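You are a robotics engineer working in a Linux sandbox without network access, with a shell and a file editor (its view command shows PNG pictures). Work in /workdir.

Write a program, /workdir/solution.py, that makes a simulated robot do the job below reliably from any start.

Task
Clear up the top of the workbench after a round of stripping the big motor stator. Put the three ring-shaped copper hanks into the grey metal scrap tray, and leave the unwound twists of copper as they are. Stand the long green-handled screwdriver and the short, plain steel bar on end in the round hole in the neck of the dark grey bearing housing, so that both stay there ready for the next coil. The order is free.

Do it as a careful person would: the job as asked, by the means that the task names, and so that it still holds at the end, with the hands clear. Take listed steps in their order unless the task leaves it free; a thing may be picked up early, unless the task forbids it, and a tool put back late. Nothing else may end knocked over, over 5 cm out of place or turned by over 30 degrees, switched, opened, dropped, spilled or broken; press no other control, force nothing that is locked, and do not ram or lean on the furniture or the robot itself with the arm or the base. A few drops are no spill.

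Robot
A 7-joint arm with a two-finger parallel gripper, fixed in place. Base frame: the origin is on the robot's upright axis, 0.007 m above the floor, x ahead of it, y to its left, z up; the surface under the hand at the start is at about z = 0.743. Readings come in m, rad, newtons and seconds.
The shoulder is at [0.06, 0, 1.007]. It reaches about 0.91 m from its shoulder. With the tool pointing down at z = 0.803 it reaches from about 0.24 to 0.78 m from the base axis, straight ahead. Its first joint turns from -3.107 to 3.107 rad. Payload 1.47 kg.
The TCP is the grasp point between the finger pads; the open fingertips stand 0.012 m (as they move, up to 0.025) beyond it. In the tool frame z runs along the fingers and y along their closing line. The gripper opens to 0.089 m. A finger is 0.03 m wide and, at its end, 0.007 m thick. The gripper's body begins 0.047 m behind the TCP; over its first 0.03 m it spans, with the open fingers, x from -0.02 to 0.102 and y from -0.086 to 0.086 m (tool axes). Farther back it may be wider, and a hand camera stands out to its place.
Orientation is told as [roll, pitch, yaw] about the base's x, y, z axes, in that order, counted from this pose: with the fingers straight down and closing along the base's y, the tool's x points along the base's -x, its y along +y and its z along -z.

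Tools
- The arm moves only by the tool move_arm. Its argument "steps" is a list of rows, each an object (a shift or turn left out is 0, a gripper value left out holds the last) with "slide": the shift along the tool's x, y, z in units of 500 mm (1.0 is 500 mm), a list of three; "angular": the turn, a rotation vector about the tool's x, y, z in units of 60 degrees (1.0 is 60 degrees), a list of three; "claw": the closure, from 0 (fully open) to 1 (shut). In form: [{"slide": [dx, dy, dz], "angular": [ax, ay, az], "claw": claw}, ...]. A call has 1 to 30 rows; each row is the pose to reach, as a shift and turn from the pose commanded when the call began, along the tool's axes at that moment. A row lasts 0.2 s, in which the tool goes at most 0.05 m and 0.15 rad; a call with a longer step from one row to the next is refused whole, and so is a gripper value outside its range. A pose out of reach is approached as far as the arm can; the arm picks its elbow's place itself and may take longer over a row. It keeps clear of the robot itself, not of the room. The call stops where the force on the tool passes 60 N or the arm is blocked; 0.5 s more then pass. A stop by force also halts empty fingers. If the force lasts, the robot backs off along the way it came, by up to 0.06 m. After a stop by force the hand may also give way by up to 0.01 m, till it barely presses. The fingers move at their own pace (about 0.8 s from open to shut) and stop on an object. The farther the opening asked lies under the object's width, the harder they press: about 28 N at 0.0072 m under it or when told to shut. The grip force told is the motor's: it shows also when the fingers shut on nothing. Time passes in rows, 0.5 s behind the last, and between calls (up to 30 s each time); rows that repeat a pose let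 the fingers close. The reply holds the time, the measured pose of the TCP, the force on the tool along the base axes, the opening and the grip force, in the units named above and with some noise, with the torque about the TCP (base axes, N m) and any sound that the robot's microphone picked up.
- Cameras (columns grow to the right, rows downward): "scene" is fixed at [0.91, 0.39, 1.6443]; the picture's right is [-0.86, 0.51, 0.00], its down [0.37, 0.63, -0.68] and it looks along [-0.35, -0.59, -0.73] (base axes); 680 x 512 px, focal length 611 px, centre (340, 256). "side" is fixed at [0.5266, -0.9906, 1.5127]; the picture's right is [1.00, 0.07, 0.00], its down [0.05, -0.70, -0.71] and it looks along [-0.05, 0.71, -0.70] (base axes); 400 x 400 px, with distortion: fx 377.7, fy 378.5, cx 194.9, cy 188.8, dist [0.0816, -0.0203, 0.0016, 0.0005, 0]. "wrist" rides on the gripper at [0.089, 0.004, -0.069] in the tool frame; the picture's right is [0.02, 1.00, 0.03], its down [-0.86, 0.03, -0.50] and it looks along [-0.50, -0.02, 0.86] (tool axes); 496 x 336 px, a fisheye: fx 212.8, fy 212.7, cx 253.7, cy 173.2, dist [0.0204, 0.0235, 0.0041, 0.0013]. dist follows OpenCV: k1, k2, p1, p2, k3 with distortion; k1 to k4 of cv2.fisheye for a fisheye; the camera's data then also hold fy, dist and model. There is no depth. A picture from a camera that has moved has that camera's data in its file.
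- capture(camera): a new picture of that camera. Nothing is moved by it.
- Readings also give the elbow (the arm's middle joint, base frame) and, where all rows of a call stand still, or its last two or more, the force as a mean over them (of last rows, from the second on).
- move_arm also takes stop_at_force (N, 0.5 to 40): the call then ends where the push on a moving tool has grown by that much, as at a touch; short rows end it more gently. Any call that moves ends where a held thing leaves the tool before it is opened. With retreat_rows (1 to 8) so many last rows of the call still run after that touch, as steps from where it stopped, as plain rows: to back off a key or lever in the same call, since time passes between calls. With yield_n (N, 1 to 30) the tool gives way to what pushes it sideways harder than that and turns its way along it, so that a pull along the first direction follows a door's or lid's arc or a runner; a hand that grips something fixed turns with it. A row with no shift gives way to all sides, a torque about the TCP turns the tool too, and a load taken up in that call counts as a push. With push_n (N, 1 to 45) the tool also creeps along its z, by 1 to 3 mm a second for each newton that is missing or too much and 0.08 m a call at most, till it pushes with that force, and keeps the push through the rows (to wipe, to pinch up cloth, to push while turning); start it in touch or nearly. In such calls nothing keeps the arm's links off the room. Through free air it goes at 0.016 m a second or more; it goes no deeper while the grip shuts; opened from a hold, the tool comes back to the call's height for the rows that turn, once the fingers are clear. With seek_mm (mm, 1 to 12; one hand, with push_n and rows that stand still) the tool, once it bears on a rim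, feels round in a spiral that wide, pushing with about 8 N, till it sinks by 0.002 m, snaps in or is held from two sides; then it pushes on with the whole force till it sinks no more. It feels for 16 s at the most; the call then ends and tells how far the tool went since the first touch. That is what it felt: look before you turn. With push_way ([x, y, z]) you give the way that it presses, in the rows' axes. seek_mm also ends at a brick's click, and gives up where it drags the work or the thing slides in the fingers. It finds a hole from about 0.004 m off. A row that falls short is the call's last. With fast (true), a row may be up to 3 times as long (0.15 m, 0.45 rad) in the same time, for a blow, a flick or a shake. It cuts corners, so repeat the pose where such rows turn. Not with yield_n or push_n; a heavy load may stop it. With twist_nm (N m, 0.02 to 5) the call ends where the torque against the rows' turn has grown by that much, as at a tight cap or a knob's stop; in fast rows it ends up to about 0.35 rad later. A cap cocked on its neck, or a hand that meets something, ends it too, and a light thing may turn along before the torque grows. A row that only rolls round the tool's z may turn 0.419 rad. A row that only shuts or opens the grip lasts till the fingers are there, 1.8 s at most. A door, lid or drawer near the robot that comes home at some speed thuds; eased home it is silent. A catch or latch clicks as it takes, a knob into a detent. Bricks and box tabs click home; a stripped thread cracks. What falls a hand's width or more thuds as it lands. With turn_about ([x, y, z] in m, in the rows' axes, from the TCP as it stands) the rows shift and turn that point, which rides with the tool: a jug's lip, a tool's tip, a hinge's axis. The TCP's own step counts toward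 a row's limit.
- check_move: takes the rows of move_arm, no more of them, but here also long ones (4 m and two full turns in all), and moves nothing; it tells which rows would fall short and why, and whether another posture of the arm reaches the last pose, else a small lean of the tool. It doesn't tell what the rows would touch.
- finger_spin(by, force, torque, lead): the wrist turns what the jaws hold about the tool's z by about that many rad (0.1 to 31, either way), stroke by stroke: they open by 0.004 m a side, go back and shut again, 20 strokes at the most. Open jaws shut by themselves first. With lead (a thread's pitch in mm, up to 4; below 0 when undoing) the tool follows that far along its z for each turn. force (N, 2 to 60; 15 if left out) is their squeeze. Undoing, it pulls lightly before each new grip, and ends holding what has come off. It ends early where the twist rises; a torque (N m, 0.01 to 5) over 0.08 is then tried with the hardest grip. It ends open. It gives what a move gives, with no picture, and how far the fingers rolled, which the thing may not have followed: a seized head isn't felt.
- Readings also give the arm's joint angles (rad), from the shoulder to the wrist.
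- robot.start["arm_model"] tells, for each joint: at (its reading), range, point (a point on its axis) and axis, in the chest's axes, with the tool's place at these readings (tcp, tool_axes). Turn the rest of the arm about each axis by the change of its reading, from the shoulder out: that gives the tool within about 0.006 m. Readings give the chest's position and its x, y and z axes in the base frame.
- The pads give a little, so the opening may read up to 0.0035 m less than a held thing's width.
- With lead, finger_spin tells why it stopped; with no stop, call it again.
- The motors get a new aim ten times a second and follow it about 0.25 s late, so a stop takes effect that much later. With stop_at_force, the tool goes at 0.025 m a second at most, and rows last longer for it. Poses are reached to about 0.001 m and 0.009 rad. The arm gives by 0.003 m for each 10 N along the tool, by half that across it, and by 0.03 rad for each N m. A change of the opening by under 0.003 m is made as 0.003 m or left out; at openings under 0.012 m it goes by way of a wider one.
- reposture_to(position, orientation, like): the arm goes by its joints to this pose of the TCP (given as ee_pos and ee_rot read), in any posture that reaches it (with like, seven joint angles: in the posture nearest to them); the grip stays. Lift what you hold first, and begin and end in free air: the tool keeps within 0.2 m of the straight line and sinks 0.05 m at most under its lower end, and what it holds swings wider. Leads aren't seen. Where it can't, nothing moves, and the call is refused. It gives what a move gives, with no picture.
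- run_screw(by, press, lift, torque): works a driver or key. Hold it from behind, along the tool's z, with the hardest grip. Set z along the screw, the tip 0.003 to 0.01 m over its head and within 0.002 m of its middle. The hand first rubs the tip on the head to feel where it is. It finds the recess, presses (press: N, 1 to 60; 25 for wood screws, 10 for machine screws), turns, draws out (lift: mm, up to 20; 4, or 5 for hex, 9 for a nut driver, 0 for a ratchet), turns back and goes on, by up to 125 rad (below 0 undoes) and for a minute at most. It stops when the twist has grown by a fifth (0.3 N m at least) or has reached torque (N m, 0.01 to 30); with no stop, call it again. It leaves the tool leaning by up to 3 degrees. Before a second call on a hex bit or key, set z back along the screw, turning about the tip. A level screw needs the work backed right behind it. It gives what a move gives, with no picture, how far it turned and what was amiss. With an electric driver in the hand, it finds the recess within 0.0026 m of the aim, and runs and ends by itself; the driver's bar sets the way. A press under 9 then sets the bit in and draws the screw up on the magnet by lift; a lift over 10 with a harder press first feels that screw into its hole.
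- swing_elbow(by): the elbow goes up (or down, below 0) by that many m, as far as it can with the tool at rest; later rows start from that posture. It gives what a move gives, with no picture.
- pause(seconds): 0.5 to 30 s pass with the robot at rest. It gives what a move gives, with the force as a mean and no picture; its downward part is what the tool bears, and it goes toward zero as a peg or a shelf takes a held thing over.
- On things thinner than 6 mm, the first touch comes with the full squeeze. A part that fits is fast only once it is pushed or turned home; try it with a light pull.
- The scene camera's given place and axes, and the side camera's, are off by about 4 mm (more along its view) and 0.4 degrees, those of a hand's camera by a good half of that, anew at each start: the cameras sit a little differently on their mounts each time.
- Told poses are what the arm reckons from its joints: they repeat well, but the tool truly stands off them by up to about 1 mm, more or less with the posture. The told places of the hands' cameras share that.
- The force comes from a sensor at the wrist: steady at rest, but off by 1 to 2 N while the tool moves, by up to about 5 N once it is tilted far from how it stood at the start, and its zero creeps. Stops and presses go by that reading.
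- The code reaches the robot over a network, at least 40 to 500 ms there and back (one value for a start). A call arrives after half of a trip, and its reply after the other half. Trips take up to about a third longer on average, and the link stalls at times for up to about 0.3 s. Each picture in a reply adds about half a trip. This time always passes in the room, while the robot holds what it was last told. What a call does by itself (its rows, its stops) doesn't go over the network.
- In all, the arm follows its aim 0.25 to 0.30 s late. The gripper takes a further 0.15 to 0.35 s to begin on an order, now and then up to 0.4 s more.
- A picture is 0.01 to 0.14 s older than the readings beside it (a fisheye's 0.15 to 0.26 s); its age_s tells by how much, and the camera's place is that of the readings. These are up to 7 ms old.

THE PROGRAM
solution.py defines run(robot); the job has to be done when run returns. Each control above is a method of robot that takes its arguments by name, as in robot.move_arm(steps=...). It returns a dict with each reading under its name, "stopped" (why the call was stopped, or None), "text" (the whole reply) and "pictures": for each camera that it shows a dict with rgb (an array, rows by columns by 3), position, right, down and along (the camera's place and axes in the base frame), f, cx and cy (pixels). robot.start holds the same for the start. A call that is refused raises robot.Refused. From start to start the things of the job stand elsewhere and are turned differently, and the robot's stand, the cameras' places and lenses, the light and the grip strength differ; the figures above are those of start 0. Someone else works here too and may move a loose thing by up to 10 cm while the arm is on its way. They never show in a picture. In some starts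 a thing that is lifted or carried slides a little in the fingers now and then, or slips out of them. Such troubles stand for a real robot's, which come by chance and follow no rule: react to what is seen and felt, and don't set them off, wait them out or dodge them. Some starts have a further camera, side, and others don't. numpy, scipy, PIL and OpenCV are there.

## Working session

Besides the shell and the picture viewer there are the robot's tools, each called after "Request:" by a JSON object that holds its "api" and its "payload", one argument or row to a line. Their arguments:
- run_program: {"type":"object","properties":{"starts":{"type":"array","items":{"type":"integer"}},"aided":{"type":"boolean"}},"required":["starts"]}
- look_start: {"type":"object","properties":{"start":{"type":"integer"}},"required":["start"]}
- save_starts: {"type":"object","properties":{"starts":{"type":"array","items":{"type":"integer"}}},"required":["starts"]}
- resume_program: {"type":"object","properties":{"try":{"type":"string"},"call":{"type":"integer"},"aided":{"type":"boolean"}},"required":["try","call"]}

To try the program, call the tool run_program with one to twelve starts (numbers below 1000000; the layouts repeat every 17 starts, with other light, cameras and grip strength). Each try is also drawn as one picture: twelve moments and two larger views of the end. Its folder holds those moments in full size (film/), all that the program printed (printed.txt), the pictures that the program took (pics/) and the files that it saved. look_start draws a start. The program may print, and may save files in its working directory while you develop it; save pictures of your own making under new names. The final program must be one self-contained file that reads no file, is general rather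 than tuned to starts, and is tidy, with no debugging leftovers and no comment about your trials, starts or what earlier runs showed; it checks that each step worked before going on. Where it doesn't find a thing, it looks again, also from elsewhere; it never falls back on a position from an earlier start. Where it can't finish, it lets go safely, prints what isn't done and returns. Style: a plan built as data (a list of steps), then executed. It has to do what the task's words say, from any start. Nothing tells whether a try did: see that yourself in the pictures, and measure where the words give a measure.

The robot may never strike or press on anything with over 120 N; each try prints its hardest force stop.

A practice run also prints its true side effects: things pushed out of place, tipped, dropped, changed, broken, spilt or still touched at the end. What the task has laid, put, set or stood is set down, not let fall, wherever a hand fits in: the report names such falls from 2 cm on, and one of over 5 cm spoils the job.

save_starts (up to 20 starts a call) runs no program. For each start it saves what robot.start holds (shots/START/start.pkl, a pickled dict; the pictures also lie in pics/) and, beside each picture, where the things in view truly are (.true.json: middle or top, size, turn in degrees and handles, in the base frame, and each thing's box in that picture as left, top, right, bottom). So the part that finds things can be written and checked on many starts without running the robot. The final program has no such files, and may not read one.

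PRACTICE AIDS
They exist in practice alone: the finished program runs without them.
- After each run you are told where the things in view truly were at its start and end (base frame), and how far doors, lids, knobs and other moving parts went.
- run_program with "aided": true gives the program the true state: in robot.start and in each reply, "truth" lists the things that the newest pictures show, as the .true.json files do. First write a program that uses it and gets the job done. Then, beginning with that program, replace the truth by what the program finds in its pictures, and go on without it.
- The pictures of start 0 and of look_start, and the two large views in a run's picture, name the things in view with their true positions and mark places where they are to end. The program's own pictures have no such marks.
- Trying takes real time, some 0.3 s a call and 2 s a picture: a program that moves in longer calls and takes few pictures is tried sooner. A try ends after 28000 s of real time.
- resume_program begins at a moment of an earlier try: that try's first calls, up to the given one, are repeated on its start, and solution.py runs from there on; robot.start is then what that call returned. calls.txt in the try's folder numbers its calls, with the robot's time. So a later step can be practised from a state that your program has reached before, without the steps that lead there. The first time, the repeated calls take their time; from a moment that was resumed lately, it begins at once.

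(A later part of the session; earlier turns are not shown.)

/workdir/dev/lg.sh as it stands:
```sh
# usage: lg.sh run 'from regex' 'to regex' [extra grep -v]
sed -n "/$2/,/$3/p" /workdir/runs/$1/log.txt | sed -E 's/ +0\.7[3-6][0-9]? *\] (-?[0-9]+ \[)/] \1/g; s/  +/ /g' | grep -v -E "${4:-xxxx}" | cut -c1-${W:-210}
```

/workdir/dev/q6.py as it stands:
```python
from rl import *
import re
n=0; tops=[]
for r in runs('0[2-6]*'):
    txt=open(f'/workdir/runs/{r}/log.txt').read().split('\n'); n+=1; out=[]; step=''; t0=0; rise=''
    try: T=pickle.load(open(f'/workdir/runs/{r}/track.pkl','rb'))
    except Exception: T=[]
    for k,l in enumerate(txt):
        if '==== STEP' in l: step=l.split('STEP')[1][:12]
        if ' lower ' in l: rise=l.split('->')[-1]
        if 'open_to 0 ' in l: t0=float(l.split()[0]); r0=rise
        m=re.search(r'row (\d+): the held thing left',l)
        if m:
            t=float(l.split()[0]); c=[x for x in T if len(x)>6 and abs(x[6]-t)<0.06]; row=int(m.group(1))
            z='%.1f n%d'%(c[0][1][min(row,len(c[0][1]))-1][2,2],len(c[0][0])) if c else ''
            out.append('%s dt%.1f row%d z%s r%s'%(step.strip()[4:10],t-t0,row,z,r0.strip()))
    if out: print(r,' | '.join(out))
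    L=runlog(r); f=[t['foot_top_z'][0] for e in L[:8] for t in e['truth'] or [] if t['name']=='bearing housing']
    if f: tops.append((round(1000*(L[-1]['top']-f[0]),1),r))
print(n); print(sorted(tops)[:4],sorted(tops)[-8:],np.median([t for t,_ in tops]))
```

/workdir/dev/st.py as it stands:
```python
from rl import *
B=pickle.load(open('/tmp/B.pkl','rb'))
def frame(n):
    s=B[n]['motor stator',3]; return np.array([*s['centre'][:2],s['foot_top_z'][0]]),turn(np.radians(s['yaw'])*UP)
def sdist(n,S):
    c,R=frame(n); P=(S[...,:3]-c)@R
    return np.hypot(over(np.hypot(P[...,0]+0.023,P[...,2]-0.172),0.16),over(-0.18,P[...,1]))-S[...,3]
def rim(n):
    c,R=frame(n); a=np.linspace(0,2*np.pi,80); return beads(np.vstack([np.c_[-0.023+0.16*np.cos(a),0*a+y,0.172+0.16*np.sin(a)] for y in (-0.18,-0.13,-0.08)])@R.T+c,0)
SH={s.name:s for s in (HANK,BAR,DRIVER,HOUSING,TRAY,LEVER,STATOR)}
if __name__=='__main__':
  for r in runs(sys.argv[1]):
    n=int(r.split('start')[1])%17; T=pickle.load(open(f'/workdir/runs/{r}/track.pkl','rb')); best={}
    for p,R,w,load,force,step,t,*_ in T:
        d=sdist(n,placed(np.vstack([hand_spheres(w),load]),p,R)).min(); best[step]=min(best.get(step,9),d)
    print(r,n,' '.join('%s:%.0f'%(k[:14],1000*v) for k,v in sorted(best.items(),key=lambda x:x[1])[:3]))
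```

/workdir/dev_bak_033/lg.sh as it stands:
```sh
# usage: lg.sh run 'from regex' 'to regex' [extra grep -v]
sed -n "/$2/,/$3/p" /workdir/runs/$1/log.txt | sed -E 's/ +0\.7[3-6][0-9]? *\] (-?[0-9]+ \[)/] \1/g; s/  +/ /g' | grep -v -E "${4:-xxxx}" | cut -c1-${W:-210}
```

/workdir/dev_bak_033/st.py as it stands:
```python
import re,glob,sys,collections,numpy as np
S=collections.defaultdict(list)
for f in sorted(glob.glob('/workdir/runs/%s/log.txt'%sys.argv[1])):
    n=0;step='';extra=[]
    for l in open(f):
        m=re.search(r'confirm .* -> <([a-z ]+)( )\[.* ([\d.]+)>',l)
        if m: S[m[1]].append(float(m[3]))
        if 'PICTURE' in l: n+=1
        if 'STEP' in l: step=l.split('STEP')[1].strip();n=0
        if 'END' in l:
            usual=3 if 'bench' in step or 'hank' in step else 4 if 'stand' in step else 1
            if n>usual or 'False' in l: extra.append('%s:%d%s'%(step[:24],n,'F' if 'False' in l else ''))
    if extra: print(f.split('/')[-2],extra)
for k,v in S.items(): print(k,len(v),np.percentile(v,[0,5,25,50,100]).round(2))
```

Request:
{"api": "run_program", "payload": {
  "starts": [1035,1033,1036,1039,1040],
  "aided": true
}}

```text
start 1035: the program ran to its end; ended at 388 s after 180 calls; force stops 0; side effects: none; picture: runs/068_start1035/film.png
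truly, at the start (base frame, m): tied copper hank middle [0.67, 0.275, 0.752], turned 13.0 degrees; copper scrap tray top [0.71, 0.529, 0.744], turned -94.0 degrees; tied copper hank middle [0.643, 0.125, 0.752], turned -82.0 degrees; tied copper hank middle [0.768, 0.087, 0.752], turned -97.0 degrees; flat screwdriver middle [0.789, -0.055, 0.753], turned 59.0 degrees; steel bar middle [0.81, 0.166, 0.747], turned -16.0 degrees; bearing housing middle [0.655, -0.044, 0.778], turned -77.0 degrees; press lever middle [0.63, -0.287, 0.921], turned to -0.0 degrees (shut 0.0, open 100.0)
truly, at the end (base frame, m): tied copper hank middle [0.734, 0.417, 0.755], turned 57.0 degrees; copper scrap tray top [0.71, 0.529, 0.744], turned -94.0 degrees; tied copper hank middle [0.66, 0.528, 0.755], turned -10.0 degrees; tied copper hank middle [0.634, 0.422, 0.755], turned -145.0 degrees; flat screwdriver middle [0.663, -0.092, 0.893], turned 98.0 degrees; steel bar middle [0.639, -0.044, 0.848], turned -82.0 degrees; bearing housing middle [0.655, -0.044, 0.778], turned -77.0 degrees; pulled copper coil middle [0.86, 0.271, 0.75]; half drawn copper coil middle [0.955, 0.1, 0.777]; press lever middle [0.63, -0.287, 0.921], turned to -0.0 degrees (shut 0.0, open 100.0); rubber sealing ring middle [0.757, -0.211, 0.744], turned -94.0 degrees; 21 mm shim ring middle [0.839, -0.174, 0.743], turned -134.0 degrees
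truly, parts that move: press lever turns from 0 (shut) to 100 (open) degrees: -0 at the start, -0 to -0 on the way, -0 at the end; press ram slides from 0 (shut) to 38 (open) mm: -0 at the start, -0 to -0 on the way, -0 at the end
All done.
t=388 pics=32 cpu=19 top=0.7418

start 1033: the program ran to its end; ended at 465 s after 184 calls; force stops 0; side effects: none; picture: runs/068_start1033/film.png
truly, at the start (base frame, m): tied copper hank middle [0.577, -0.277, 0.752], turned -62.0 degrees; copper scrap tray top [0.8, -0.132, 0.744], turned -140.0 degrees; tied copper hank middle [0.465, -0.346, 0.752], turned -147.0 degrees; tied copper hank middle [0.487, -0.464, 0.752], turned -137.0 degrees; flat screwdriver middle [0.414, -0.569, 0.753], turned 14.0 degrees; bearing housing bore top [0.341, -0.46, 0.757], turned -132.0 degrees; steel bar middle [0.588, -0.43, 0.747], turned -62.0 degrees; bearing housing middle [0.341, -0.46, 0.777], turned -132.0 degrees
truly, at the end (base frame, m): tied copper hank middle [0.703, -0.144, 0.755], turned 9.0 degrees; copper scrap tray top [0.8, -0.132, 0.744], turned -140.0 degrees; tied copper hank middle [0.808, -0.078, 0.755], turned -48.0 degrees; tied copper hank middle [0.771, -0.228, 0.755], turned -174.0 degrees; flat screwdriver middle [0.296, -0.476, 0.893], turned 21.0 degrees; bearing housing bore top [0.341, -0.46, 0.757], turned -132.0 degrees; steel bar middle [0.355, -0.467, 0.847], turned -11.0 degrees; pulled copper coil middle [0.697, -0.393, 0.75]; bearing housing middle [0.341, -0.46, 0.777], turned -132.0 degrees; burnt copper coil middle [0.881, -0.482, 0.964]; half drawn copper coil middle [0.642, -0.58, 0.777]; burnt copper coil middle [0.867, -0.533, 1.001]; burnt copper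 coil middle [0.897, -0.454, 0.902]; copper scrap tray middle [0.8, -0.132, 0.769], turned -140.0 degrees; burnt copper coil middle [0.889, -0.46, 0.864]; motor stator middle [0.854, -0.575, 0.95], turned -111.0 degrees
truly, parts that move: press lever turns from 0 (shut) to 100 (open) degrees: -0 at the start, -0 to -0 on the way, -0 at the end; press ram slides from 0 (shut) to 38 (open) mm: -0 at the start, -0 to -0 on the way, -0 at the end
All done.
t=465 pics=35 cpu=22 top=0.7407

start 1036: the program ran to its end; ended at 454 s after 208 calls; force stops 0; side effects: none; picture: runs/068_start1036/film.png
truly, at the start (base frame, m): tied copper hank middle [0.588, -0.149, 0.761], turned -41.0 degrees; copper scrap tray top [0.771, 0.012, 0.753], turned -131.0 degrees; tied copper hank middle [0.469, -0.252, 0.761], turned -125.0 degrees; tied copper hank middle [0.521, -0.356, 0.761], turned -130.0 degrees; flat screwdriver middle [0.461, -0.481, 0.762], turned 25.0 degrees; bearing housing bore top [0.358, -0.398, 0.766], turned -118.0 degrees; steel bar middle [0.606, -0.315, 0.756], turned -53.0 degrees; bearing housing middle [0.358, -0.398, 0.787], turned -118.0 degrees; press lever middle [0.189, -0.569, 0.93], turned to -0.0 degrees (shut 0.0, open 100.0); 21 mm shim ring middle [0.408, -0.561, 0.752], turned -104.0 degrees; half drawn copper coil middle [0.682, -0.455, 0.786]; rubber sealing ring middle [0.336, -0.584, 0.753], turned -131.0 degrees; bolt and nut middle [0.256, -0.572, 0.759], turned -158.0 degrees; pulled copper coil middle [0.709, -0.262, 0.759]; bolt and nut middle [0.279, -0.603, 0.759], turned -153.0 degrees; bolt and nut middle [0.298, -0.635, 0.777], turned 2.0 degrees
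truly, at the end (base frame, m): tied copper hank middle [0.669, -0.01, 0.764], turned 47.0 degrees; copper scrap tray top [0.771, 0.012, 0.753], turned -131.0 degrees; tied copper hank middle [0.778, 0.085, 0.764], turned -43.0 degrees; tied copper hank middle [0.778, -0.048, 0.764], turned -71.0 degrees; flat screwdriver middle [0.326, -0.43, 0.906], turned 47.0 degrees; steel bar middle [0.37, -0.407, 0.857], turned -105.0 degrees; bearing housing middle [0.358, -0.398, 0.787], turned -118.0 degrees; half drawn copper coil middle [0.682, -0.455, 0.786]; pulled copper coil middle [0.709, -0.262, 0.759]; 21 mm shim ring middle [0.408, -0.561, 0.752], turned -104.0 degrees; press lever middle [0.189, -0.569, 0.93], turned to -0.0 degrees (shut 0.0, open 100.0); burnt copper coil middle [0.898, -0.375, 1.01]; rubber sealing ring middle [0.336, -0.584, 0.753], turned -131.0 degrees; burnt copper coil middle [0.904, -0.322, 0.974]; burnt copper coil middle [0.887, -0.451, 0.997]; motor stator middle [0.891, -0.418, 0.959], turned -102.0 degrees
truly, parts that move: press lever turns from 0 (shut) to 100 (open) degrees: -0 at the start, -0 to -0 on the way, -0 at the end; press ram slides from 0 (shut) to 38 (open) mm: -0 at the start, -0 to -0 on the way, -0 at the end
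the bench felt: the bench wasn't felt where it should be
the screwdriver standing in the housing: it has left the fingers
All done.
t=454 pics=38 cpu=23 top=0.7513

start 1039: the program ran to its end; ended at 401 s after 181 calls; force stops 0; side effects: none; picture: runs/068_start1039/film.png
truly, at the start (base frame, m): tied copper hank middle [0.674, -0.293, 0.754], turned -68.0 degrees; copper scrap tray top [0.858, -0.129, 0.745], turned -137.0 degrees; tied copper hank middle [0.553, -0.388, 0.754], turned -153.0 degrees; tied copper hank middle [0.576, -0.509, 0.754], turned -130.0 degrees; flat screwdriver middle [0.517, -0.613, 0.755], turned 17.0 degrees; bearing housing bore top [0.424, -0.507, 0.759], turned -135.0 degrees; steel bar middle [0.684, -0.463, 0.748], turned -59.0 degrees
truly, at the end (base frame, m): tied copper hank middle [0.754, -0.139, 0.756], turned 13.0 degrees; copper scrap tray top [0.858, -0.129, 0.745], turned -137.0 degrees; tied copper hank middle [0.855, -0.072, 0.756], turned -50.0 degrees; tied copper hank middle [0.821, -0.224, 0.756], turned 162.0 degrees; flat screwdriver middle [0.389, -0.539, 0.894], turned 42.0 degrees; bearing housing bore top [0.424, -0.507, 0.759], turned -135.0 degrees; steel bar middle [0.446, -0.491, 0.842], turned -126.0 degrees; pulled copper coil middle [0.792, -0.42, 0.752]; bearing housing middle [0.424, -0.507, 0.779], turned -135.0 degrees; half drawn copper coil middle [0.746, -0.61, 0.779]; burnt copper coil middle [0.979, -0.501, 0.966]; burnt copper coil middle [0.968, -0.552, 1.002]; burnt copper coil middle [0.994, -0.472, 0.904]; motor stator middle [0.957, -0.595, 0.952], turned -108.0 degrees; burnt copper coil middle [0.987, -0.478, 0.866]; copper scrap tray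 middle [0.858, -0.129, 0.769], turned -137.0 degrees
truly, parts that move: press lever turns from 0 (shut) to 100 (open) degrees: -0 at the start, -0 to -0 on the way, -0 at the end; press ram slides from 0 (shut) to 38 (open) mm: -0 at the start, -0 to -0 on the way, -0 at the end
All done.
t=401 pics=33 cpu=19 top=0.7417

start 1040: the program ran to its end; ended at 515 s after 250 calls; force stops 0; side effects: none; picture: runs/068_start1040/film.png
truly, at the start (base frame, m): tied copper hank middle [0.609, 0.384, 0.755], turned -176.0 degrees; copper scrap tray top [0.598, 0.646, 0.747], turned -86.0 degrees; tied copper hank middle [0.585, 0.251, 0.755], turned -89.0 degrees; tied copper hank middle [0.718, 0.211, 0.755], turned -95.0 degrees; flat screwdriver middle [0.747, 0.071, 0.756], turned 70.0 degrees; steel bar middle [0.747, 0.3, 0.75], turned -8.0 degrees; press lever middle [0.629, -0.174, 0.924], turned to -0.0 degrees (shut 0.0, open 100.0); bearing housing middle [0.618, 0.085, 0.781], turned -84.0 degrees
truly, at the end (base frame, m): tied copper hank middle [0.62, 0.548, 0.758], turned 8.0 degrees; copper scrap tray top [0.596, 0.645, 0.747], turned -87.0 degrees; tied copper hank middle [0.545, 0.625, 0.758], turned 61.0 degrees; tied copper hank middle [0.526, 0.628, 0.778], turned 62.0 degrees; flat screwdriver middle [0.626, 0.037, 0.896], turned 100.0 degrees; steel bar middle [0.634, 0.089, 0.851], turned 42.0 degrees; bearing housing middle [0.619, 0.084, 0.781], turned -84.0 degrees; press lever middle [0.629, -0.174, 0.924], turned to -0.0 degrees (shut 0.0, open 100.0); 21 mm shim ring middle [0.774, -0.004, 0.746], turned -118.0 degrees; pulled copper coil middle [0.782, 0.41, 0.753]; half drawn copper coil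 middle [0.9, 0.254, 0.78]; rubber sealing ring middle [0.743, -0.082, 0.747], turned -87.0 degrees; bolt and nut middle [0.679, -0.129, 0.753], turned -113.0 degrees
truly, parts that move: press lever turns from 0 (shut) to 100 (open) degrees: -0 at the start, -0 to -0 on the way, -0 at the end; press ram slides from 0 (shut) to 38 (open) mm: -0 at the start, -0 to -0 on the way, -0 at the end
the bench felt: the bench wasn't felt where it should be
2 of 3 hanks in the tray: it has left the fingers
All done.
t=515 pics=48 cpu=24 top=0.7441
```

```bash
cd /workdir/dev; for r in 068_start1036 068_start1040; do sh lg.sh $r 'STEP the bench' 'END' ; done; python st.py '068*'; python q6.py | tail -5 | cut -c1-600
```

```text
 6.7 2.2 ==== STEP the bench felt
 9.4 2.2 open_to 0.003 0.0036 [0.4, 0.0, 0.5] 
 13.1 2.3 travel [ 0.519 -0.129 0.916] z [ 0.239 -0.048 -0.97 ] q [-0.278 -0.062 0. 2.349 0.034 0.609 -0.032] dq 0.62
 14.2 2.3 PICTURE 1 wrist
 14.2 2.4 sightings [hank . [ 0.587 -0.148 0.75 ] 0.1500] -> [<hank [ 0.586 -0.148] 138 [0.969 1.005] 0.94> <hank [ 0.47 -0.249] 51 [0.97 1.004] 0.87>]
 14.2 2.6 sightings [bearing housing . [ 0.359 -0.395 0.75 ] 0.1200] -> []
 14.2 2.7 sightings [steel bar . [ 0.606 -0.314 0.75 ] 0.1200] -> [<steel bar [ 0.606 -0.315] 127 [1.009 1. ] 0.96>]
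 14.2 2.8 sightings [hank . [ 0.468 -0.252 0.75 ] 0.1200] -> [<hank [ 0.586 -0.148] 138 [0.969 1.005] 0.94> <hank [ 0.47 -0.249] 51 [0.969 1.004] 0.87> <hank [ 0.52 -0.353] 52 [1.036 0.995] 0.82>]
 14.2 2.9 sightings [hank . [ 0.519 -0.354 0.75 ] 0.1200] -> [<hank [ 0.47 -0.249] 51 [0.97 1.003] 0.87> <hank [ 0.52 -0.353] 52 [1.036 0.995] 0.82>]
 14.2 2.9 confirm [<hank [ 0.587 -0.148] 138 [0.973 0.995] 0.90> . [[ 0.586 -0.146 1.001]]] -> <hank [ 0.586 -0.148] 138 [0.969 1.005] 0.94>
 17.3 2.9 travel [ 0.586 -0.148 0.835] z [ 0. 0. -1.] q [-0.274 0.409 0. 1.898 0. 0.834 0.462] dq 0.52
 18.4 2.9 PICTURE 2 wrist
 26.4 3.0 open_to 0.003 0.0036 [0.2, 0.3, -0.1] 
 28.7 3.0 travel [ 0.518 -0.129 0.916] z [ 0.239 -0.048 -0.97 ] q [-0.279 -0.065 0. 2.352 0.034 0.609 -0.032] dq 0.61
 29.8 3.0 PICTURE 3 wrist
 29.8 3.2 sightings [hank . [ 0.586 -0.148 0.75 ] 0.1500] -> [<hank [ 0.618 -0.152] 138 [0.985 1.002] 0.90> <hank [ 0.47 -0.248] 50 [0.965 1.004] 0.86>]
 29.8 3.4 sightings [bearing housing . [ 0.359 -0.395 0.75 ] 0.1200] -> []
 29.8 3.5 sightings [steel bar . [ 0.606 -0.314 0.75 ] 0.1200] -> [<steel bar [ 0.606 -0.315] 127 [1.005 1. ] 0.96>]
 29.8 3.6 sightings [hank . [ 0.468 -0.252 0.75 ] 0.1200] -> [<hank [ 0.47 -0.248] 50 [0.966 1.003] 0.86> <hank [ 0.519 -0.354] 53 [1.026 1. ] 0.81>]
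 29.8 3.7 sightings [hank . [ 0.519 -0.354 0.75 ] 0.1200] -> [<hank [ 0.468 -0.252] 54 [1.018 0.997] 0.82> <hank [ 0.519 -0.354] 53 [1.026 1.001] 0.81>]
 29.8 3.7 confirm [<hank [ 0.586 -0.148] 138 [0.969 1.005] 0.94> . [[ 0.585 -0.146 1.001]]] -> <hank [ 0.618 -0.152] 138 [0.985 1.002] 0.90>
 37.4 3.8 raise_elbow [] -> None
 37.4 3.8 travel [ 0.618 -0.152 0.835] z [ 0. 0. -1.] q [-0.265 0.505 0. 1.748 0. 0.889 -2.672] dq 0.47
 38.4 3.8 PICTURE 4 wrist
 52.0 3.9 travel [ 0.579 -0.21 0.916] z [ 0.118 0.211 -0.97 ] q [-0.473 0.339 0.002 1.769 0.283 1.042 -1.609] dq 0.28
 53.1 3.9 PICTURE 5 wrist
 53.1 4.0 sightings [hank . [ 0.618 -0.152 0.75 ] 0.1500] -> [<hank [ 0.618 -0.151] 137 [0.97 1.017] 0.91>]
 53.1 4.2 confirm [<hank [ 0.618 -0.152] 138 [0.985 1.002] 0.90> . [[ 0.616 -0.151 1.001]]] -> <hank [ 0.618 -0.151] 137 [0.97 1.017] 0.91>
 53.1 4.2 ==== END True
 7.3 2.1 ==== STEP the bench felt
 10.3 2.1 open_to 0.003 0.004 [0.3, 0.3, 0.2] 
 12.5 2.2 travel [0.624 0.199 0.914] z [-0.221 0.209 -0.953] q [ 0.239 0.624 0.001 1.317 0.263 1.379 -2.175] dq 0.19
 13.6 2.2 PICTURE 1 wrist
 13.6 2.3 sightings [hank . [0.586 0.25 0.75 ] 0.1500] -> [<hank [0.585 0.251] 91 [0.995 1.006] 0.95> <hank [0.61 0.379] 6 [0.958 1.02 ] 0.82> <hank [0.711 0.21] 84 [0.961 1.016] 0.58>]
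 13.6 2.6 sightings [steel bar . [0.745 0.299 0.75 ] 0.1200] -> [<steel bar [0.744 0.299] 172 [0.984 1. ] 0.96>]
 13.6 2.7 sightings [hank . [0.61 0.381 0.75 ] 0.1200] -> [<hank [0.585 0.251] 91 [0.995 1.005] 0.95> <hank [0.61 0.379] 6 [0.958 1.02 ] 0.82>]
 13.6 2.7 confirm [<hank [0.586 0.25] 90 [0.994 1.015] 0.92> . [[0.584 0.249 1.001]]] -> <hank [0.585 0.251] 91 [0.995 1.006] 0.95>
 16.9 2.8 travel [0.585 0.251 0.835] z [ 0. 0. -1.] q [ 0.445 0.516 0. 1.731 -0. 0.895 -1.149] dq 0.39
 18.0 2.8 PICTURE 2 wrist
 27.4 2.9 travel [0.586 0.187 0.913] z [-0.057 0.305 -0.951] q [ 0.227 0.332 0.002 1.797 0.369 1.03 -1.681] dq 0.33
 28.5 2.9 PICTURE 3 wrist
 28.5 3.0 sightings [hank . [0.585 0.251 0.75 ] 0.1500] -> [<hank [0.611 0.238] 88 [0.984 0.998] 0.91> <hank [0.713 0.211] 86 [0.961 1.043] 0.79>]
 28.5 3.3 sightings [steel bar . [0.745 0.299 0.75 ] 0.1200] -> [<steel bar [0.743 0.299] 172 [0.982 1. ] 0.96>]
 28.5 3.4 sightings [hank . [0.715 0.211 0.75 ] 0.1200] -> [<hank [0.612 0.238] 88 [0.984 0.999] 0.91> <hank [0.713 0.211] 87 [0.955 1.051] 0.80>]
 28.5 3.4 confirm [<hank [0.585 0.251] 91 [0.995 1.006] 0.95> . [[0.583 0.25 1.001]]] -> <hank [0.611 0.238] 88 [0.984 0.998] 0.91>
 30.2 3.4 open_to 0.003 0.004 [0.2, 0.1, 0.1] 
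 31.6 3.5 travel [0.61 0.174 0.913] z [-0.045 0.307 -0.951] q [ 0.195 0.392 0.002 1.711 0.364 1.052 -1.665] dq 0.33
 32.7 3.5 PICTURE 4 wrist
 32.7 3.6 sightings [hank . [0.611 0.238 0.75 ] 0.1500] -> [<hank [0.613 0.238] 89 [0.982 1.005] 0.95> <hank [0.713 0.21] 87 [0.972 1. ] 0.87>]
 32.7 3.9 sightings [steel bar . [0.745 0.299 0.75 ] 0.1200] -> [<steel bar [0.744 0.299] 172 [0.984 1. ] 0.96>]
 32.7 4.0 sightings [hank . [0.715 0.211 0.75 ] 0.1200] -> [<hank [0.613 0.238] 89 [0.982 1.006] 0.95> <hank [0.713 0.21] 87 [0.972 1.001] 0.87>]
 32.7 4.0 confirm [<hank [0.611 0.238] 88 [0.984 0.998] 0.91> . [[0.609 0.237 1.001]]] -> <hank [0.613 0.238] 89 [0.982 1.005] 0.95>
 35.2 4.1 travel [0.613 0.238 0.835] z [ 0. 0. -1.] q [ 0.406 0.579 0. 1.63 -0. 0.933 -1.146] dq 0.42
 36.3 4.1 PICTURE 5 wrist
 48.3 4.2 travel [0.611 0.174 0.913] z [-0.045 0.307 -0.951] q [ 0.194 0.395 0.002 1.707 0.364 1.053 -1.664] dq 0.29
 49.4 4.2 PICTURE 6 wrist
 49.4 4.3 sightings [hank . [0.613 0.238 0.75 ] 0.1500] -> [<hank [0.612 0.238] 90 [0.991 1.004] 0.95> <hank [0.713 0.21] 88 [0.961 1.011] 0.87>]
 49.4 4.6 sightings [steel bar . [0.745 0.299 0.75 ] 0.1200] -> [<steel bar [0.744 0.298] 172 [0.983 1. ] 0.96>]
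 49.4 4.7 sightings [hank . [0.715 0.211 0.75 ] 0.1200] -> [<hank [0.612 0.238] 90 [0.991 1.004] 0.95> <hank [0.713 0.21] 88 [0.962 1.009] 0.87>]
 49.4 4.7 confirm [<hank [0.613 0.238] 89 [0.982 1.005] 0.95> . [[0.61 0.237 1.001]]] -> <hank [0.612 0.238] 90 [0.991 1.004] 0.95>
 49.4 4.7 ==== END True
068_start1033 13 3 of 3 hanks i:16 the steel bar :47 2 of 3 hanks i:47
068_start1035 15 3 of 3 hanks i:52 the steel bar :55 the screwdrive:104
068_start1036 16 2 of 3 hanks i:30 3 of 3 hanks i:30 the steel bar :32
068_start1039 2 the steel bar :50 3 of 3 hanks i:56 2 of 3 hanks i:87
068_start1040 3 the steel bar :51 3 of 3 hanks i:57 2 of 3 hanks i:67
065_start1041  3 han dt0.0 row8 z-1.0 n8 r-0.0020 |  3 han dt57.7 row2 z r-0.0013 |  3 han dt0.0 row8 z-1.0 n8 r-0.0014 | steel  dt0.0 row5 z-1.0 n8 r-0.0018
068_start1036 screwd dt0.0 row8 z-1.0 n8 r-0.0015
068_start1040  3 han dt0.0 row5 z-1.0 n8 r-0.0010
137
[(np.float64(-21.7), '031_start210'), (np.float64(-2.8), '038_start248'), (np.float64(-1.3), '068_start1039'), (np.float64(-1.1), '036_start224')] [(np.float64(1.3), '038_start243'), (np.float64(1.5), '032_start214'), (np.float64(1.5), '037_start238'), (np.float64(1.5), '063_start1030'), (np.float64(1.6), '031_start211'), (np.float64(1.7), '030_start34'), (np.float64(6.6), '065_start1035'), (np.float64(7.2), '034_start231')] 0.4
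```

```bash
cd /workdir/dev; W=190 sh lg.sh 068_start1040 'STEP 2 of' 'STEP the screwdriver st' 'travel|raise_elbow' | head -90
```

```text
 208.7 15.8 ==== STEP 2 of 3 hanks in the tray
 213.5 15.8 PICTURE 29 wrist
 213.5 16.0 sightings [hank . [0.715 0.211 0.744] 0.1500] -> [<hank [0.717 0.209] 84 [0.996 1.032] 0.92>]
 213.5 16.2 sightings [bearing housing . [0.618 0.085 0.744] 0.1200] -> [<bearing housing [0.618 0.085] 0 [1. 1.] 0.68>]
 213.5 16.4 sightings [screwdriver . [0.746 0.068 0.744] 0.1200] -> [<screwdriver [0.747 0.072] 69 [1.005 1. ] 0.94> <screwdriver [0.731 0.021] 70 [0.971 1. ] 0.67>]
 213.5 16.5 sightings [steel bar . [0.747 0.299 0.744] 0.1200] -> [<steel bar [0.746 0.299] 171 [1.001 1. ] 0.96>]
 213.5 16.5 confirm [<hank [0.715 0.211] 86 [0.982 1.017] 0.84> . [[0.712 0.21 0.995]]] -> <hank [0.717 0.209] 84 [0.996 1.032] 0.92>
 213.5 16.5 next_hank [] -> <hank [0.717 0.209] 84 [0.996 1.032] 0.92>
 215.8 17.1 open_to 0.054 0.0544 [-0.5, 0.8, 0.9] 
 220.4 17.1 PICTURE 30 wrist
 226.4 17.1 lower [0.0600 0.0060 3 [0. 0. 1.]] -> -0.0010
 229.1 17.1 open_to 0 0.02 [-2.6, 1.1, 3.8] 
 229.1 17.1 !! None stopped in row 5: the held thing left the tool; the commanded pose is now the measured one
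 230.5 17.1 take [<hank [0.717 0.209] 84 [0.996 1.032] 0.92> .] RAISED Trouble('it has left the fingers')
 232.1 17.1 open_to 0.054 0.054 [-0.7, 0.0, 0.1] 
 237.1 17.2 PICTURE 31 wrist
 237.1 17.3 sightings [hank . [0.719 0.208 0.744] 0.1500] -> [<hank [0.717 0.206] 81 [0.999 1.031] 0.87>]
 237.1 17.5 sightings [bearing housing . [0.618 0.085 0.744] 0.1200] -> [<bearing housing [0.617 0.085] 0 [1. 1.] 0.67>]
 237.1 17.6 sightings [steel bar . [0.747 0.299 0.744] 0.1200] -> [<steel bar [0.746 0.299] 171 [1.008 1. ] 0.96>]
 237.1 17.7 sightings [hank . [0.61 0.381 0.744] 0.1200] -> [<hank [0.61 0.382] 181 [0.968 1.056] 0.81>]
 237.1 17.7 confirm [<hank [0.719 0.208] 84 [0.996 1.032] 0.00> . [[0.717 0.207 0.995]]] -> <hank [0.717 0.206] 81 [0.999 1.031] 0.87>
 237.1 17.7 next_hank [] -> <hank [0.717 0.206] 81 [0.999 1.031] 0.87>
 239.2 18.3 open_to 0.054 0.054 [-0.4, 0.4, 0.2] 
 242.9 18.3 PICTURE 32 wrist
 248.8 18.3 lower [0.0600 0.0060 3 [0. 0. 1.]] -> -0.0010
 251.3 18.3 open_to 0 0.02 [0.0, 1.2, 2.6] 
 253.5 18.4 take [<hank [0.717 0.206] 81 [0.999 1.031] 0.87> .] -> None
 275.2 18.5 lower [0.0789 0 4] -> 0.0231
 281.7 18.5 lower [0.0784 0 4] -> 0.0205
 286.9 18.5 lower [0.0785 0 4] -> 0.0513
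 293.1 18.5 lower [0.0798 0 4] -> 0.0217
 294.7 18.5 open_to 0.054 0.0544 [-0.1, 0.8, 0.6] 
 300.0 18.6 PICTURE 33 wrist
 300.0 18.8 sightings [scrap tray . [0.598 0.646 0.744] 0.1500] -> [<scrap tray [0.596 0.645] 93 [1.011 1.073] 0.80>]
 300.0 18.8 confirm [<scrap tray [0.598 0.646] 94 [1.011 1.072] 0.79> . [[0.551 0.589 1.158]]] -> <scrap tray [0.596 0.645] 93 [1.011 1.073] 0.80>
 300.0 18.9 sightings [hank . [0.596 0.645 0.744] 0.2000] -> [<hank [0.545 0.624] 56 [1.017 1.014] 0.63>]
 300.0 18.9 ==== END True
 300.0 18.9 ==== STEP 3 of 3 hanks in the tray
 304.4 19.0 PICTURE 34 wrist
 304.4 19.1 sightings [hank . [0.61 0.381 0.744] 0.1500] -> [<hank [0.61 0.384] 4 [0.999 1.035] 0.92>]
 304.4 19.3 sightings [bearing housing . [0.618 0.085 0.744] 0.1200] -> [<bearing housing [0.619 0.087] 0 [1. 1.] 0.50>]
 304.4 19.3 confirm [<hank [0.61 0.381] 4 [0.98 1.019] 0.95> . [[0.608 0.379 0.995]]] -> <hank [0.61 0.384] 4 [0.999 1.035] 0.92>
 304.4 19.3 next_hank [] -> <hank [0.61 0.384] 4 [0.999 1.035] 0.92>
 306.4 19.9 open_to 0.054 0.0544 [-0.2, 0.6, 0.7] 
 309.6 19.9 PICTURE 35 wrist
 315.8 19.9 lower [0.0600 0.0060 3 [0. 0. 1.]] -> -0.0015
 318.4 19.9 open_to 0 0.0204 [-1.4, 1.1, 0.7] 
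 320.6 19.9 take [<hank [0.61 0.384] 4 [0.999 1.035] 0.92> .] -> None
 338.0 20.1 lower [0.0762 0 4] -> 0.0004
 339.6 20.1 open_to 0.054 0.0536 [-0.2, 0.7, 0.7] 
 347.1 20.2 PICTURE 36 wrist
 347.1 20.4 sightings [scrap tray . [0.596 0.645 0.744] 0.1500] -> [<scrap tray [0.596 0.646] 94 [1.012 1.074] 0.77>]
 347.1 20.4 confirm [<scrap tray [0.596 0.645] 93 [1.011 1.073] 0.80> . [[0.549 0.589 1.158]]] -> <scrap tray [0.596 0.646] 94 [1.012 1.074] 0.77>
 347.1 20.5 sightings [hank . [0.596 0.645 0.744] 0.2000] -> [<hank [0.62 0.548] 9 [1.003 1.041] 0.94> <hank [0.546 0.626] 59 [1.003 1.013] 0.65>]
 347.1 20.5 ==== END True
 347.1 20.5 ==== STEP the screwdriver standing in the housing
```

```bash
cd /workdir/dev; W=200 sh lg.sh 068_start1040 'STEP the press' 'STEP 2 of' 'travel|raise_elbow|PICTURE' | grep -v -E "sightings \[(hank|steel bar|screwdriver|bearing housing) .*0.1200" | head -90
```

```text
 49.4 4.7 ==== STEP the press lever found
 49.4 5.0 sightings [press lever . [0.637 0.281 0.744] 0.5000] -> []
 49.4 5.4 sightings [press lever . [0.637 0.281 0.744] 0.5000] -> []
 49.4 5.6 sightings [press lever . [0.637 0.281 0.744] 0.5000] -> []
 49.4 5.9 sightings [press lever . [0.637 0.281 0.744] 0.5000] -> []
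 53.5 6.3 sightings [press lever . [0.637 0.281 0.744] 0.5000] -> [<press lever [ 0.664 -0.076] 69 [0.98 1. ] 0.80> <press lever [0.887 0.223] 228 [0.961 1. ] 0.51> <press lever [0.857 0.171] 70 [1.00
 53.5 6.6 sightings [press lever . [0.637 0.281 0.744] 0.5000] -> [<press lever [ 0.669 -0.076] 68 [0.975 1. ] 0.57>]
 60.3 6.8 sightings [press lever . [ 0.664 -0.076 0.744] 0.1500] -> [<press lever [ 0.667 -0.076] 69 [1.01 1. ] 0.92>]
 60.3 7.2 confirm [<press lever [ 0.664 -0.076] 69 [0.98 1. ] 0.80> . [[ 0.662 -0.075 1.14 ]]] -> <press lever [ 0.667 -0.076] 69 [1.01 1. ] 0.92>
 60.3 7.2 ==== END True
 60.3 7.2 ==== STEP the motor stator found
 65.4 7.4 STATOR <motor stator [0.867 0.361] -49 [1. 1.] 0.68> cam [-0.117 -0.333 0.522] 1.00
 65.4 7.4 ==== END True
 65.4 7.4 ==== STEP the bearing housing found
 69.7 7.5 sightings [bearing housing . [0.618 0.088 0.744] 0.1500] -> [<bearing housing [0.618 0.085] 0 [1. 1.] 0.86>]
 69.7 7.7 confirm [<bearing housing [0.618 0.088] 0 [1. 1.] 0.77> . [[0.616 0.088 1.042]]] -> <bearing housing [0.618 0.085] 0 [1. 1.] 0.86>
 69.7 7.7 ==== END True
 69.7 7.7 ==== STEP the screwdriver found
 73.3 8.0 sightings [screwdriver . [0.745 0.073 0.744] 0.1500] -> [<screwdriver [0.746 0.068] 70 [1.009 1. ] 0.97>]
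 73.3 8.2 confirm [<screwdriver [0.745 0.073] 70 [1. 1.] 0.94> . [[0.742 0.073 1.026]]] -> <screwdriver [0.746 0.068] 70 [1.009 1. ] 0.97>
 73.3 8.2 ==== END True
 73.3 8.2 ==== STEP the steel bar found
 77.4 8.4 sightings [steel bar . [0.745 0.299 0.744] 0.1500] -> [<steel bar [0.747 0.299] 172 [1.003 1. ] 0.92>]
 77.4 8.7 confirm [<steel bar [0.745 0.299] 171 [0.992 1. ] 0.93> . [[0.743 0.298 0.989]]] -> <steel bar [0.747 0.299] 172 [1.003 1. ] 0.92>
 77.4 8.7 ==== END True
 77.4 8.7 ==== STEP the scrap tray found
 77.4 9.1 sightings [scrap tray . [0.637 0.281 0.744] 0.5000] -> []
 77.4 9.4 sightings [scrap tray . [0.637 0.281 0.744] 0.5000] -> []
 77.4 9.8 sightings [scrap tray . [0.637 0.281 0.744] 0.5000] -> []
 77.4 10.2 sightings [scrap tray . [0.637 0.281 0.744] 0.5000] -> []
 81.6 10.5 sightings [scrap tray . [0.637 0.281 0.744] 0.5000] -> []
 81.6 10.8 sightings [scrap tray . [0.637 0.281 0.744] 0.5000] -> [<scrap tray [0.402 0.066] 1 [1.039 1.014] 0.42> <scrap tray [0.147 0.043] 91 [0.955 1.117] 0.39>]
 87.0 11.0 sightings [scrap tray . [0.402 0.066 0.744] 0.1500] -> []
 87.0 11.0 confirm [<scrap tray [0.402 0.066] 1 [1.039 1.014] 0.42> . [[0.398 0.065 1.165]]] -> None
 92.2 11.1 !! SHORT [-0.042 0.136 0.994] [0.05 0.145 1.019] [ 2.873 -0.644 -0.632 2.419 -0.342 2.126 2.878] time_s: 92.2 | ee_pos: [0.0503, 0.1447, 1.0187] | ee_rot: [0.326, 0.787, 2.861] | ft_force: 
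 92.2 11.1 confirm [<scrap tray [0.147 0.043] 91 [0.955 1.117] 0.39> . [[0.398 0.065 1.165] [-0.032 0.151 1.1 ]]] RAISED NoWay('the arm fell short of its pose')
 98.7 11.5 sightings [scrap tray . [0.637 0.281 0.744] 0.5000] -> [<scrap tray [0.164 0.077] 90 [0.895 0.916] 0.49>]
 104.4 11.7 sightings [scrap tray . [0.164 0.077 0.744] 0.1500] -> []
 104.4 11.7 confirm [<scrap tray [0.164 0.077] 90 [0.895 0.916] 0.49> . [[0.398 0.065 1.165] [-0.032 0.151 1.1 ] [0.165 0.071 1.387]]] -> None
 109.7 12.1 sightings [scrap tray . [0.637 0.281 0.744] 0.5000] -> [<scrap tray [0.16 0.049] 90 [0.883 1.068] 0.42>]
 117.1 12.4 sightings [scrap tray . [0.16 0.049 0.744] 0.1500] -> []
 117.1 12.4 confirm [<scrap tray [0.16 0.049] 90 [0.883 1.068] 0.42> . [[0.398 0.065 1.165] [-0.032 0.151 1.1 ] [0.165 0.071 1.387] [ 0.135 -0.159 1.1 ]]] -> None
 123.4 12.9 sightings [scrap tray . [0.637 0.281 0.744] 0.5000] -> []
 133.2 13.2 sightings [scrap tray . [0.637 0.281 0.744] 0.5000] -> [<scrap tray [0.147 0.113] 89 [0.96 0.88] 0.42> <scrap tray [0.6 0.614] 94 [0.934 1.073] 0.38>]
 140.2 13.4 sightings [scrap tray . [0.147 0.113 0.744] 0.1500] -> []
 140.2 13.4 confirm [<scrap tray [0.147 0.113] 89 [0.96 0.88] 0.42> . [[0.398 0.065 1.165] [-0.032 0.151 1.1 ] [0.165 0.071 1.387] [ 0.135 -0.159 1.1 ]]] -> None
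 147.0 13.7 sightings [scrap tray . [0.6 0.614 0.744] 0.1500] -> [<scrap tray [0.597 0.645] 94 [1.009 1.071] 0.61>]
 147.0 13.7 confirm [<scrap tray [0.6 0.614] 94 [0.934 1.073] 0.38> . [[0.398 0.065 1.165] [-0.032 0.151 1.1 ] [0.165 0.071 1.387] [ 0.135 -0.159 1.1 ]]] -> <scrap tray [0.597 0.645] 94 [1.009 1.071] 
 147.0 13.7 ==== END True
 147.0 13.7 ==== STEP the scrap tray measured from above
 152.0 13.9 sightings [scrap tray . [0.597 0.645 0.744] 0.1500] -> [<scrap tray [0.598 0.646] 94 [1.011 1.072] 0.75>]
 152.0 13.9 confirm [<scrap tray [0.597 0.645] 94 [1.009 1.071] 0.61> . [[0.55 0.589 1.158]]] -> <scrap tray [0.598 0.646] 94 [1.011 1.072] 0.75>
 152.0 13.9 ==== END True
 152.0 13.9 ==== STEP 1 of 3 hanks in the tray
 156.8 14.1 sightings [hank . [0.612 0.238 0.744] 0.1500] -> [<hank [0.613 0.237] 87 [1.013 1.023] 0.94> <hank [0.715 0.21] 86 [0.98 1.033] 0.84>]
 156.8 14.5 confirm [<hank [0.612 0.238] 90 [0.991 1.004] 0.95> . [[0.61 0.237 0.995]]] -> <hank [0.613 0.237] 87 [1.013 1.023] 0.94>
 156.8 14.5 next_hank [] -> <hank [0.613 0.237] 87 [1.013 1.023] 0.94>
 159.6 15.1 open_to 0.054 0.0536 [-0.3, 0.4, 0.6] 
 174.7 15.2 lower [0.0600 0.0060 3 [0. 0. 1.]] -> 0.0012
 177.4 15.2 open_to 0 0.02 [-1.4, 1.7, 3.4] 
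 179.6 15.2 take [<hank [0.613 0.237] 87 [1.013 1.023] 0.94> .] -> None
 201.3 15.4 lower [0.0784 0 4] -> 0.0076
 202.9 15.4 open_to 0.054 0.0544 [0.0, 0.6, 0.9] 
 208.7 15.6 sightings [scrap tray . [0.598 0.646 0.744] 0.1500] -> [<scrap tray [0.598 0.646] 94 [1.011 1.072] 0.79>]
 208.7 15.6 confirm [<scrap tray [0.598 0.646] 94 [1.011 1.072] 0.75> . [[0.551 0.589 1.158]]] -> <scrap tray [0.598 0.646] 94 [1.011 1.072] 0.79>
 208.7 15.8 sightings [hank . [0.598 0.646 0.744] 0.2000] -> [<hank [0.547 0.624] 59 [1.015 1.032] 0.98>]
 208.7 15.8 ==== END True
 208.7 15.8 ==== STEP 2 of 3 hanks in the tray
```

View /workdir/runs/068_start1040/film.png

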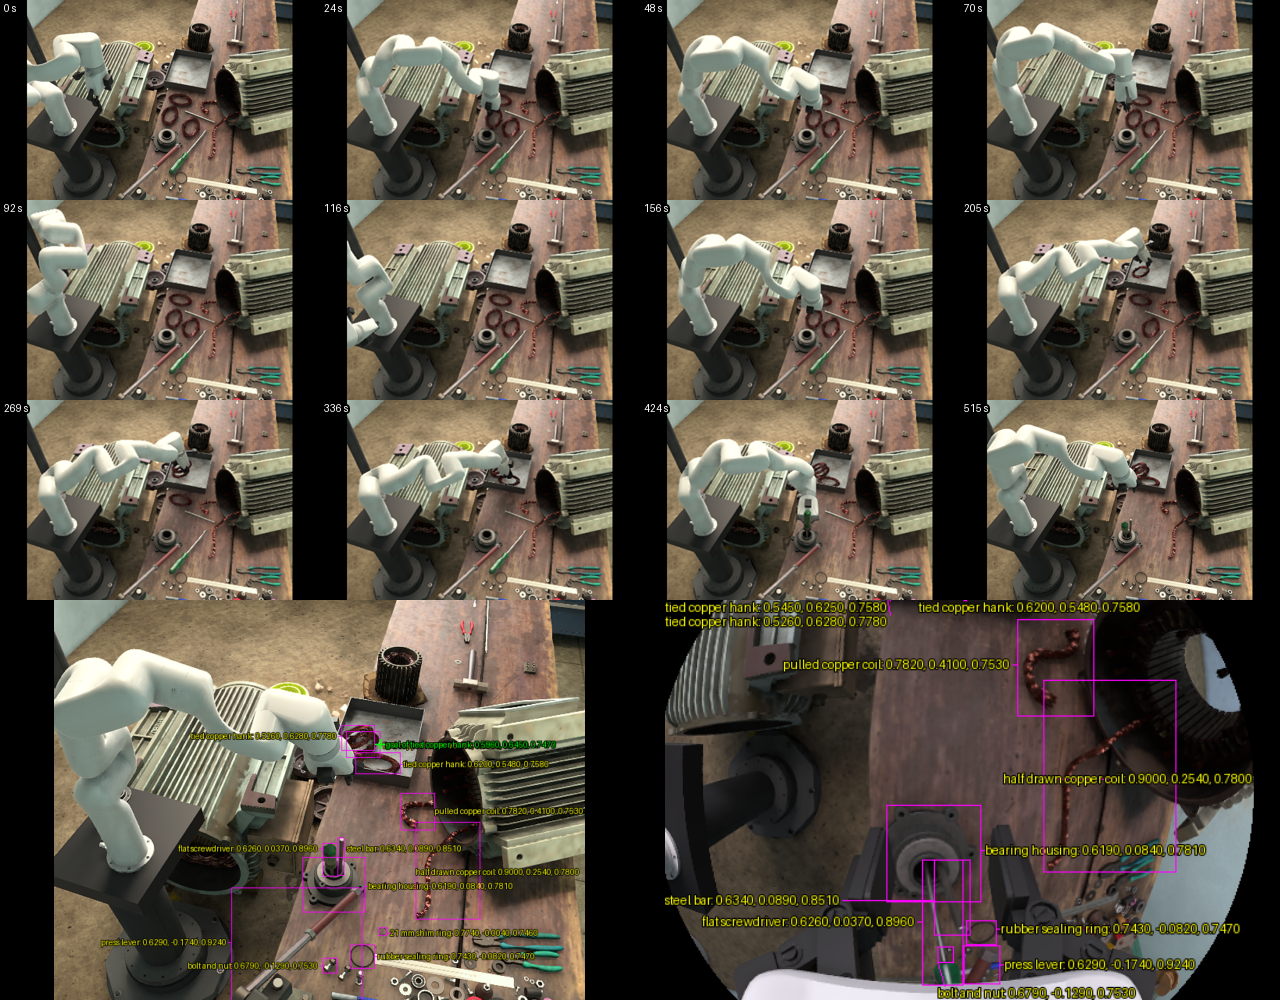

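```bash
cd /workdir/dev; grep -n -E "PICTURE|STEP" ../runs/068_start1040/log.txt | sed -n '18,42p' | tr -s ' ' | tr '\n' ';'; cat sheet.py rl.py; python sheet.py 068_start1040 14 26
```

```text
75: 69.7 7.7 ==== STEP the screwdriver found;77: 73.3 7.8 PICTURE 12 wrist;83: 73.3 8.2 ==== STEP the steel bar found;85: 77.4 8.3 PICTURE 13 wrist;92: 77.4 8.7 ==== STEP the scrap tray found;97: 80.4 10.2 PICTURE 14 scene;98: 81.6 10.2 PICTURE 15 side;102: 87.0 10.9 PICTURE 16 wrist;109: 98.7 11.2 PICTURE 17 wrist;112: 104.4 11.6 PICTURE 18 wrist;116: 109.7 11.8 PICTURE 19 wrist;119: 117.1 12.2 PICTURE 20 wrist;123: 123.4 12.5 PICTURE 21 wrist;126: 133.2 12.9 PICTURE 22 wrist;129: 140.2 13.3 PICTURE 23 wrist;133: 147.0 13.5 PICTURE 24 wrist;137: 147.0 13.7 ==== STEP the scrap tray measured from above;140: 152.0 13.7 PICTURE 25 wrist;144: 152.0 13.9 ==== STEP 1 of 3 hanks in the tray;146: 156.8 14.0 PICTURE 26 wrist;155: 169.0 15.1 PICTURE 27 wrist;163: 208.7 15.4 PICTURE 28 wrist;168: 208.7 15.8 ==== STEP 2 of 3 hanks in the tray;170: 213.5 15.8 PICTURE 29 wrist;179: 220.4 17.1 PICTURE 30 wrist;import sys, glob, os
from PIL import Image, ImageDraw
run, lo, hi = sys.argv[1], int(sys.argv[2]), int(sys.argv[3]); cols = int(sys.argv[4]) if len(sys.argv) > 4 else 5
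fs = [f for f in sorted(glob.glob(f'/workdir/runs/{run}/pics/*_wrist.png')) if lo <= int(os.path.basename(f)[:3]) <= hi]
W = 1600 // cols; H = W * 336 // 496
s = Image.new('RGB', (W * cols, H * ((len(fs) + cols - 1) // cols)))
for i, f in enumerate(fs):
    im = Image.open(f).convert('RGB').resize((W, H)); ImageDraw.Draw(im).text((4, 4), os.path.basename(f)[:3], fill='yellow'); s.paste(im, (i % cols * W, i // cols * H))
s.save('/tmp/a.png')
import pickle,glob,json,sys
for f in ['m0_head','m1_kin','m2_body','m3_arm','m4_cam','m5_shapes','m6_find','m7_world','m8_plan','m8b_probe','m9_job']: exec(compile(open(f'/workdir/dev/{f}.py').read(),f,'exec'))
np.set_printoptions(precision=3,suppress=True,linewidth=200)
NAMES={'hank':'tied copper hank','steel bar':'steel bar','screwdriver':'flat screwdriver','bearing housing':'bearing housing','scrap tray':'copper scrap tray','press lever':'press lever'}
def runlog(name): return pickle.load(open(f'/workdir/runs/{name}/log.pkl','rb'))
def view(e):
    o=e['o'];R=Rotation.from_euler('xyz',o['ee_rot']).as_matrix()@TOOL_AT_ZERO
    v=View(e['pic'],placed(np.vstack([hand_spheres(o['width']),e['load']]),np.array(o['ee_pos']),R)); v.rgb=e['pic']['rgb']; return v
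def truths(e,name): return [t for t in e['truth'] if t['name']==name]
def cen(t): return np.array(t.get('centre',t.get('top')))
def rgbat(v,P): return cv2.remap(np.ascontiguousarray(v.rgb[...,::-1]),v.project(P).astype(np.float32),None,cv2.INTER_LINEAR)
def gray(x,lo,hi): return cv2.cvtColor((np.clip(np.nan_to_num((x-lo)/(hi-lo)),0,1)*255).astype(np.uint8),cv2.COLOR_GRAY2BGR)
def heat(x,lo,hi): return cv2.applyColorMap(gray(x,lo,hi),cv2.COLORMAP_TURBO)*np.isfinite(x)[...,None].astype(np.uint8)
def tile(I,n,name='/workdir/pics/v.png'):
    I=list(I)+[np.zeros_like(I[0])]*(-len(I)%n); cv2.imwrite(name,np.vstack([np.hstack(I[i:i+n]) for i in range(0,len(I),n)]))
def dots(im,view,P,col=(0,255,255),k=1):
    for x,y in view.project(P): cv2.circle(im,(int(round((x+.5)*k-.5)),int(round((y+.5)*k-.5))),1 if k>1 else 0,col,-1)
def draw(im,view,thing,col=(0,255,255),k=1): dots(im,view,(thing.shape.points*[*thing.size,1])@thing.rot.T+thing.pos,col,k)
def bgr(v,k=1): return cv2.resize(np.ascontiguousarray(v.rgb[...,::-1]),None,fx=k,fy=k,interpolation=cv2.INTER_CUBIC)
def runs(pat): return sorted(p.split('/')[-2] for p in glob.glob(f'/workdir/runs/{pat}/log.pkl'))
```

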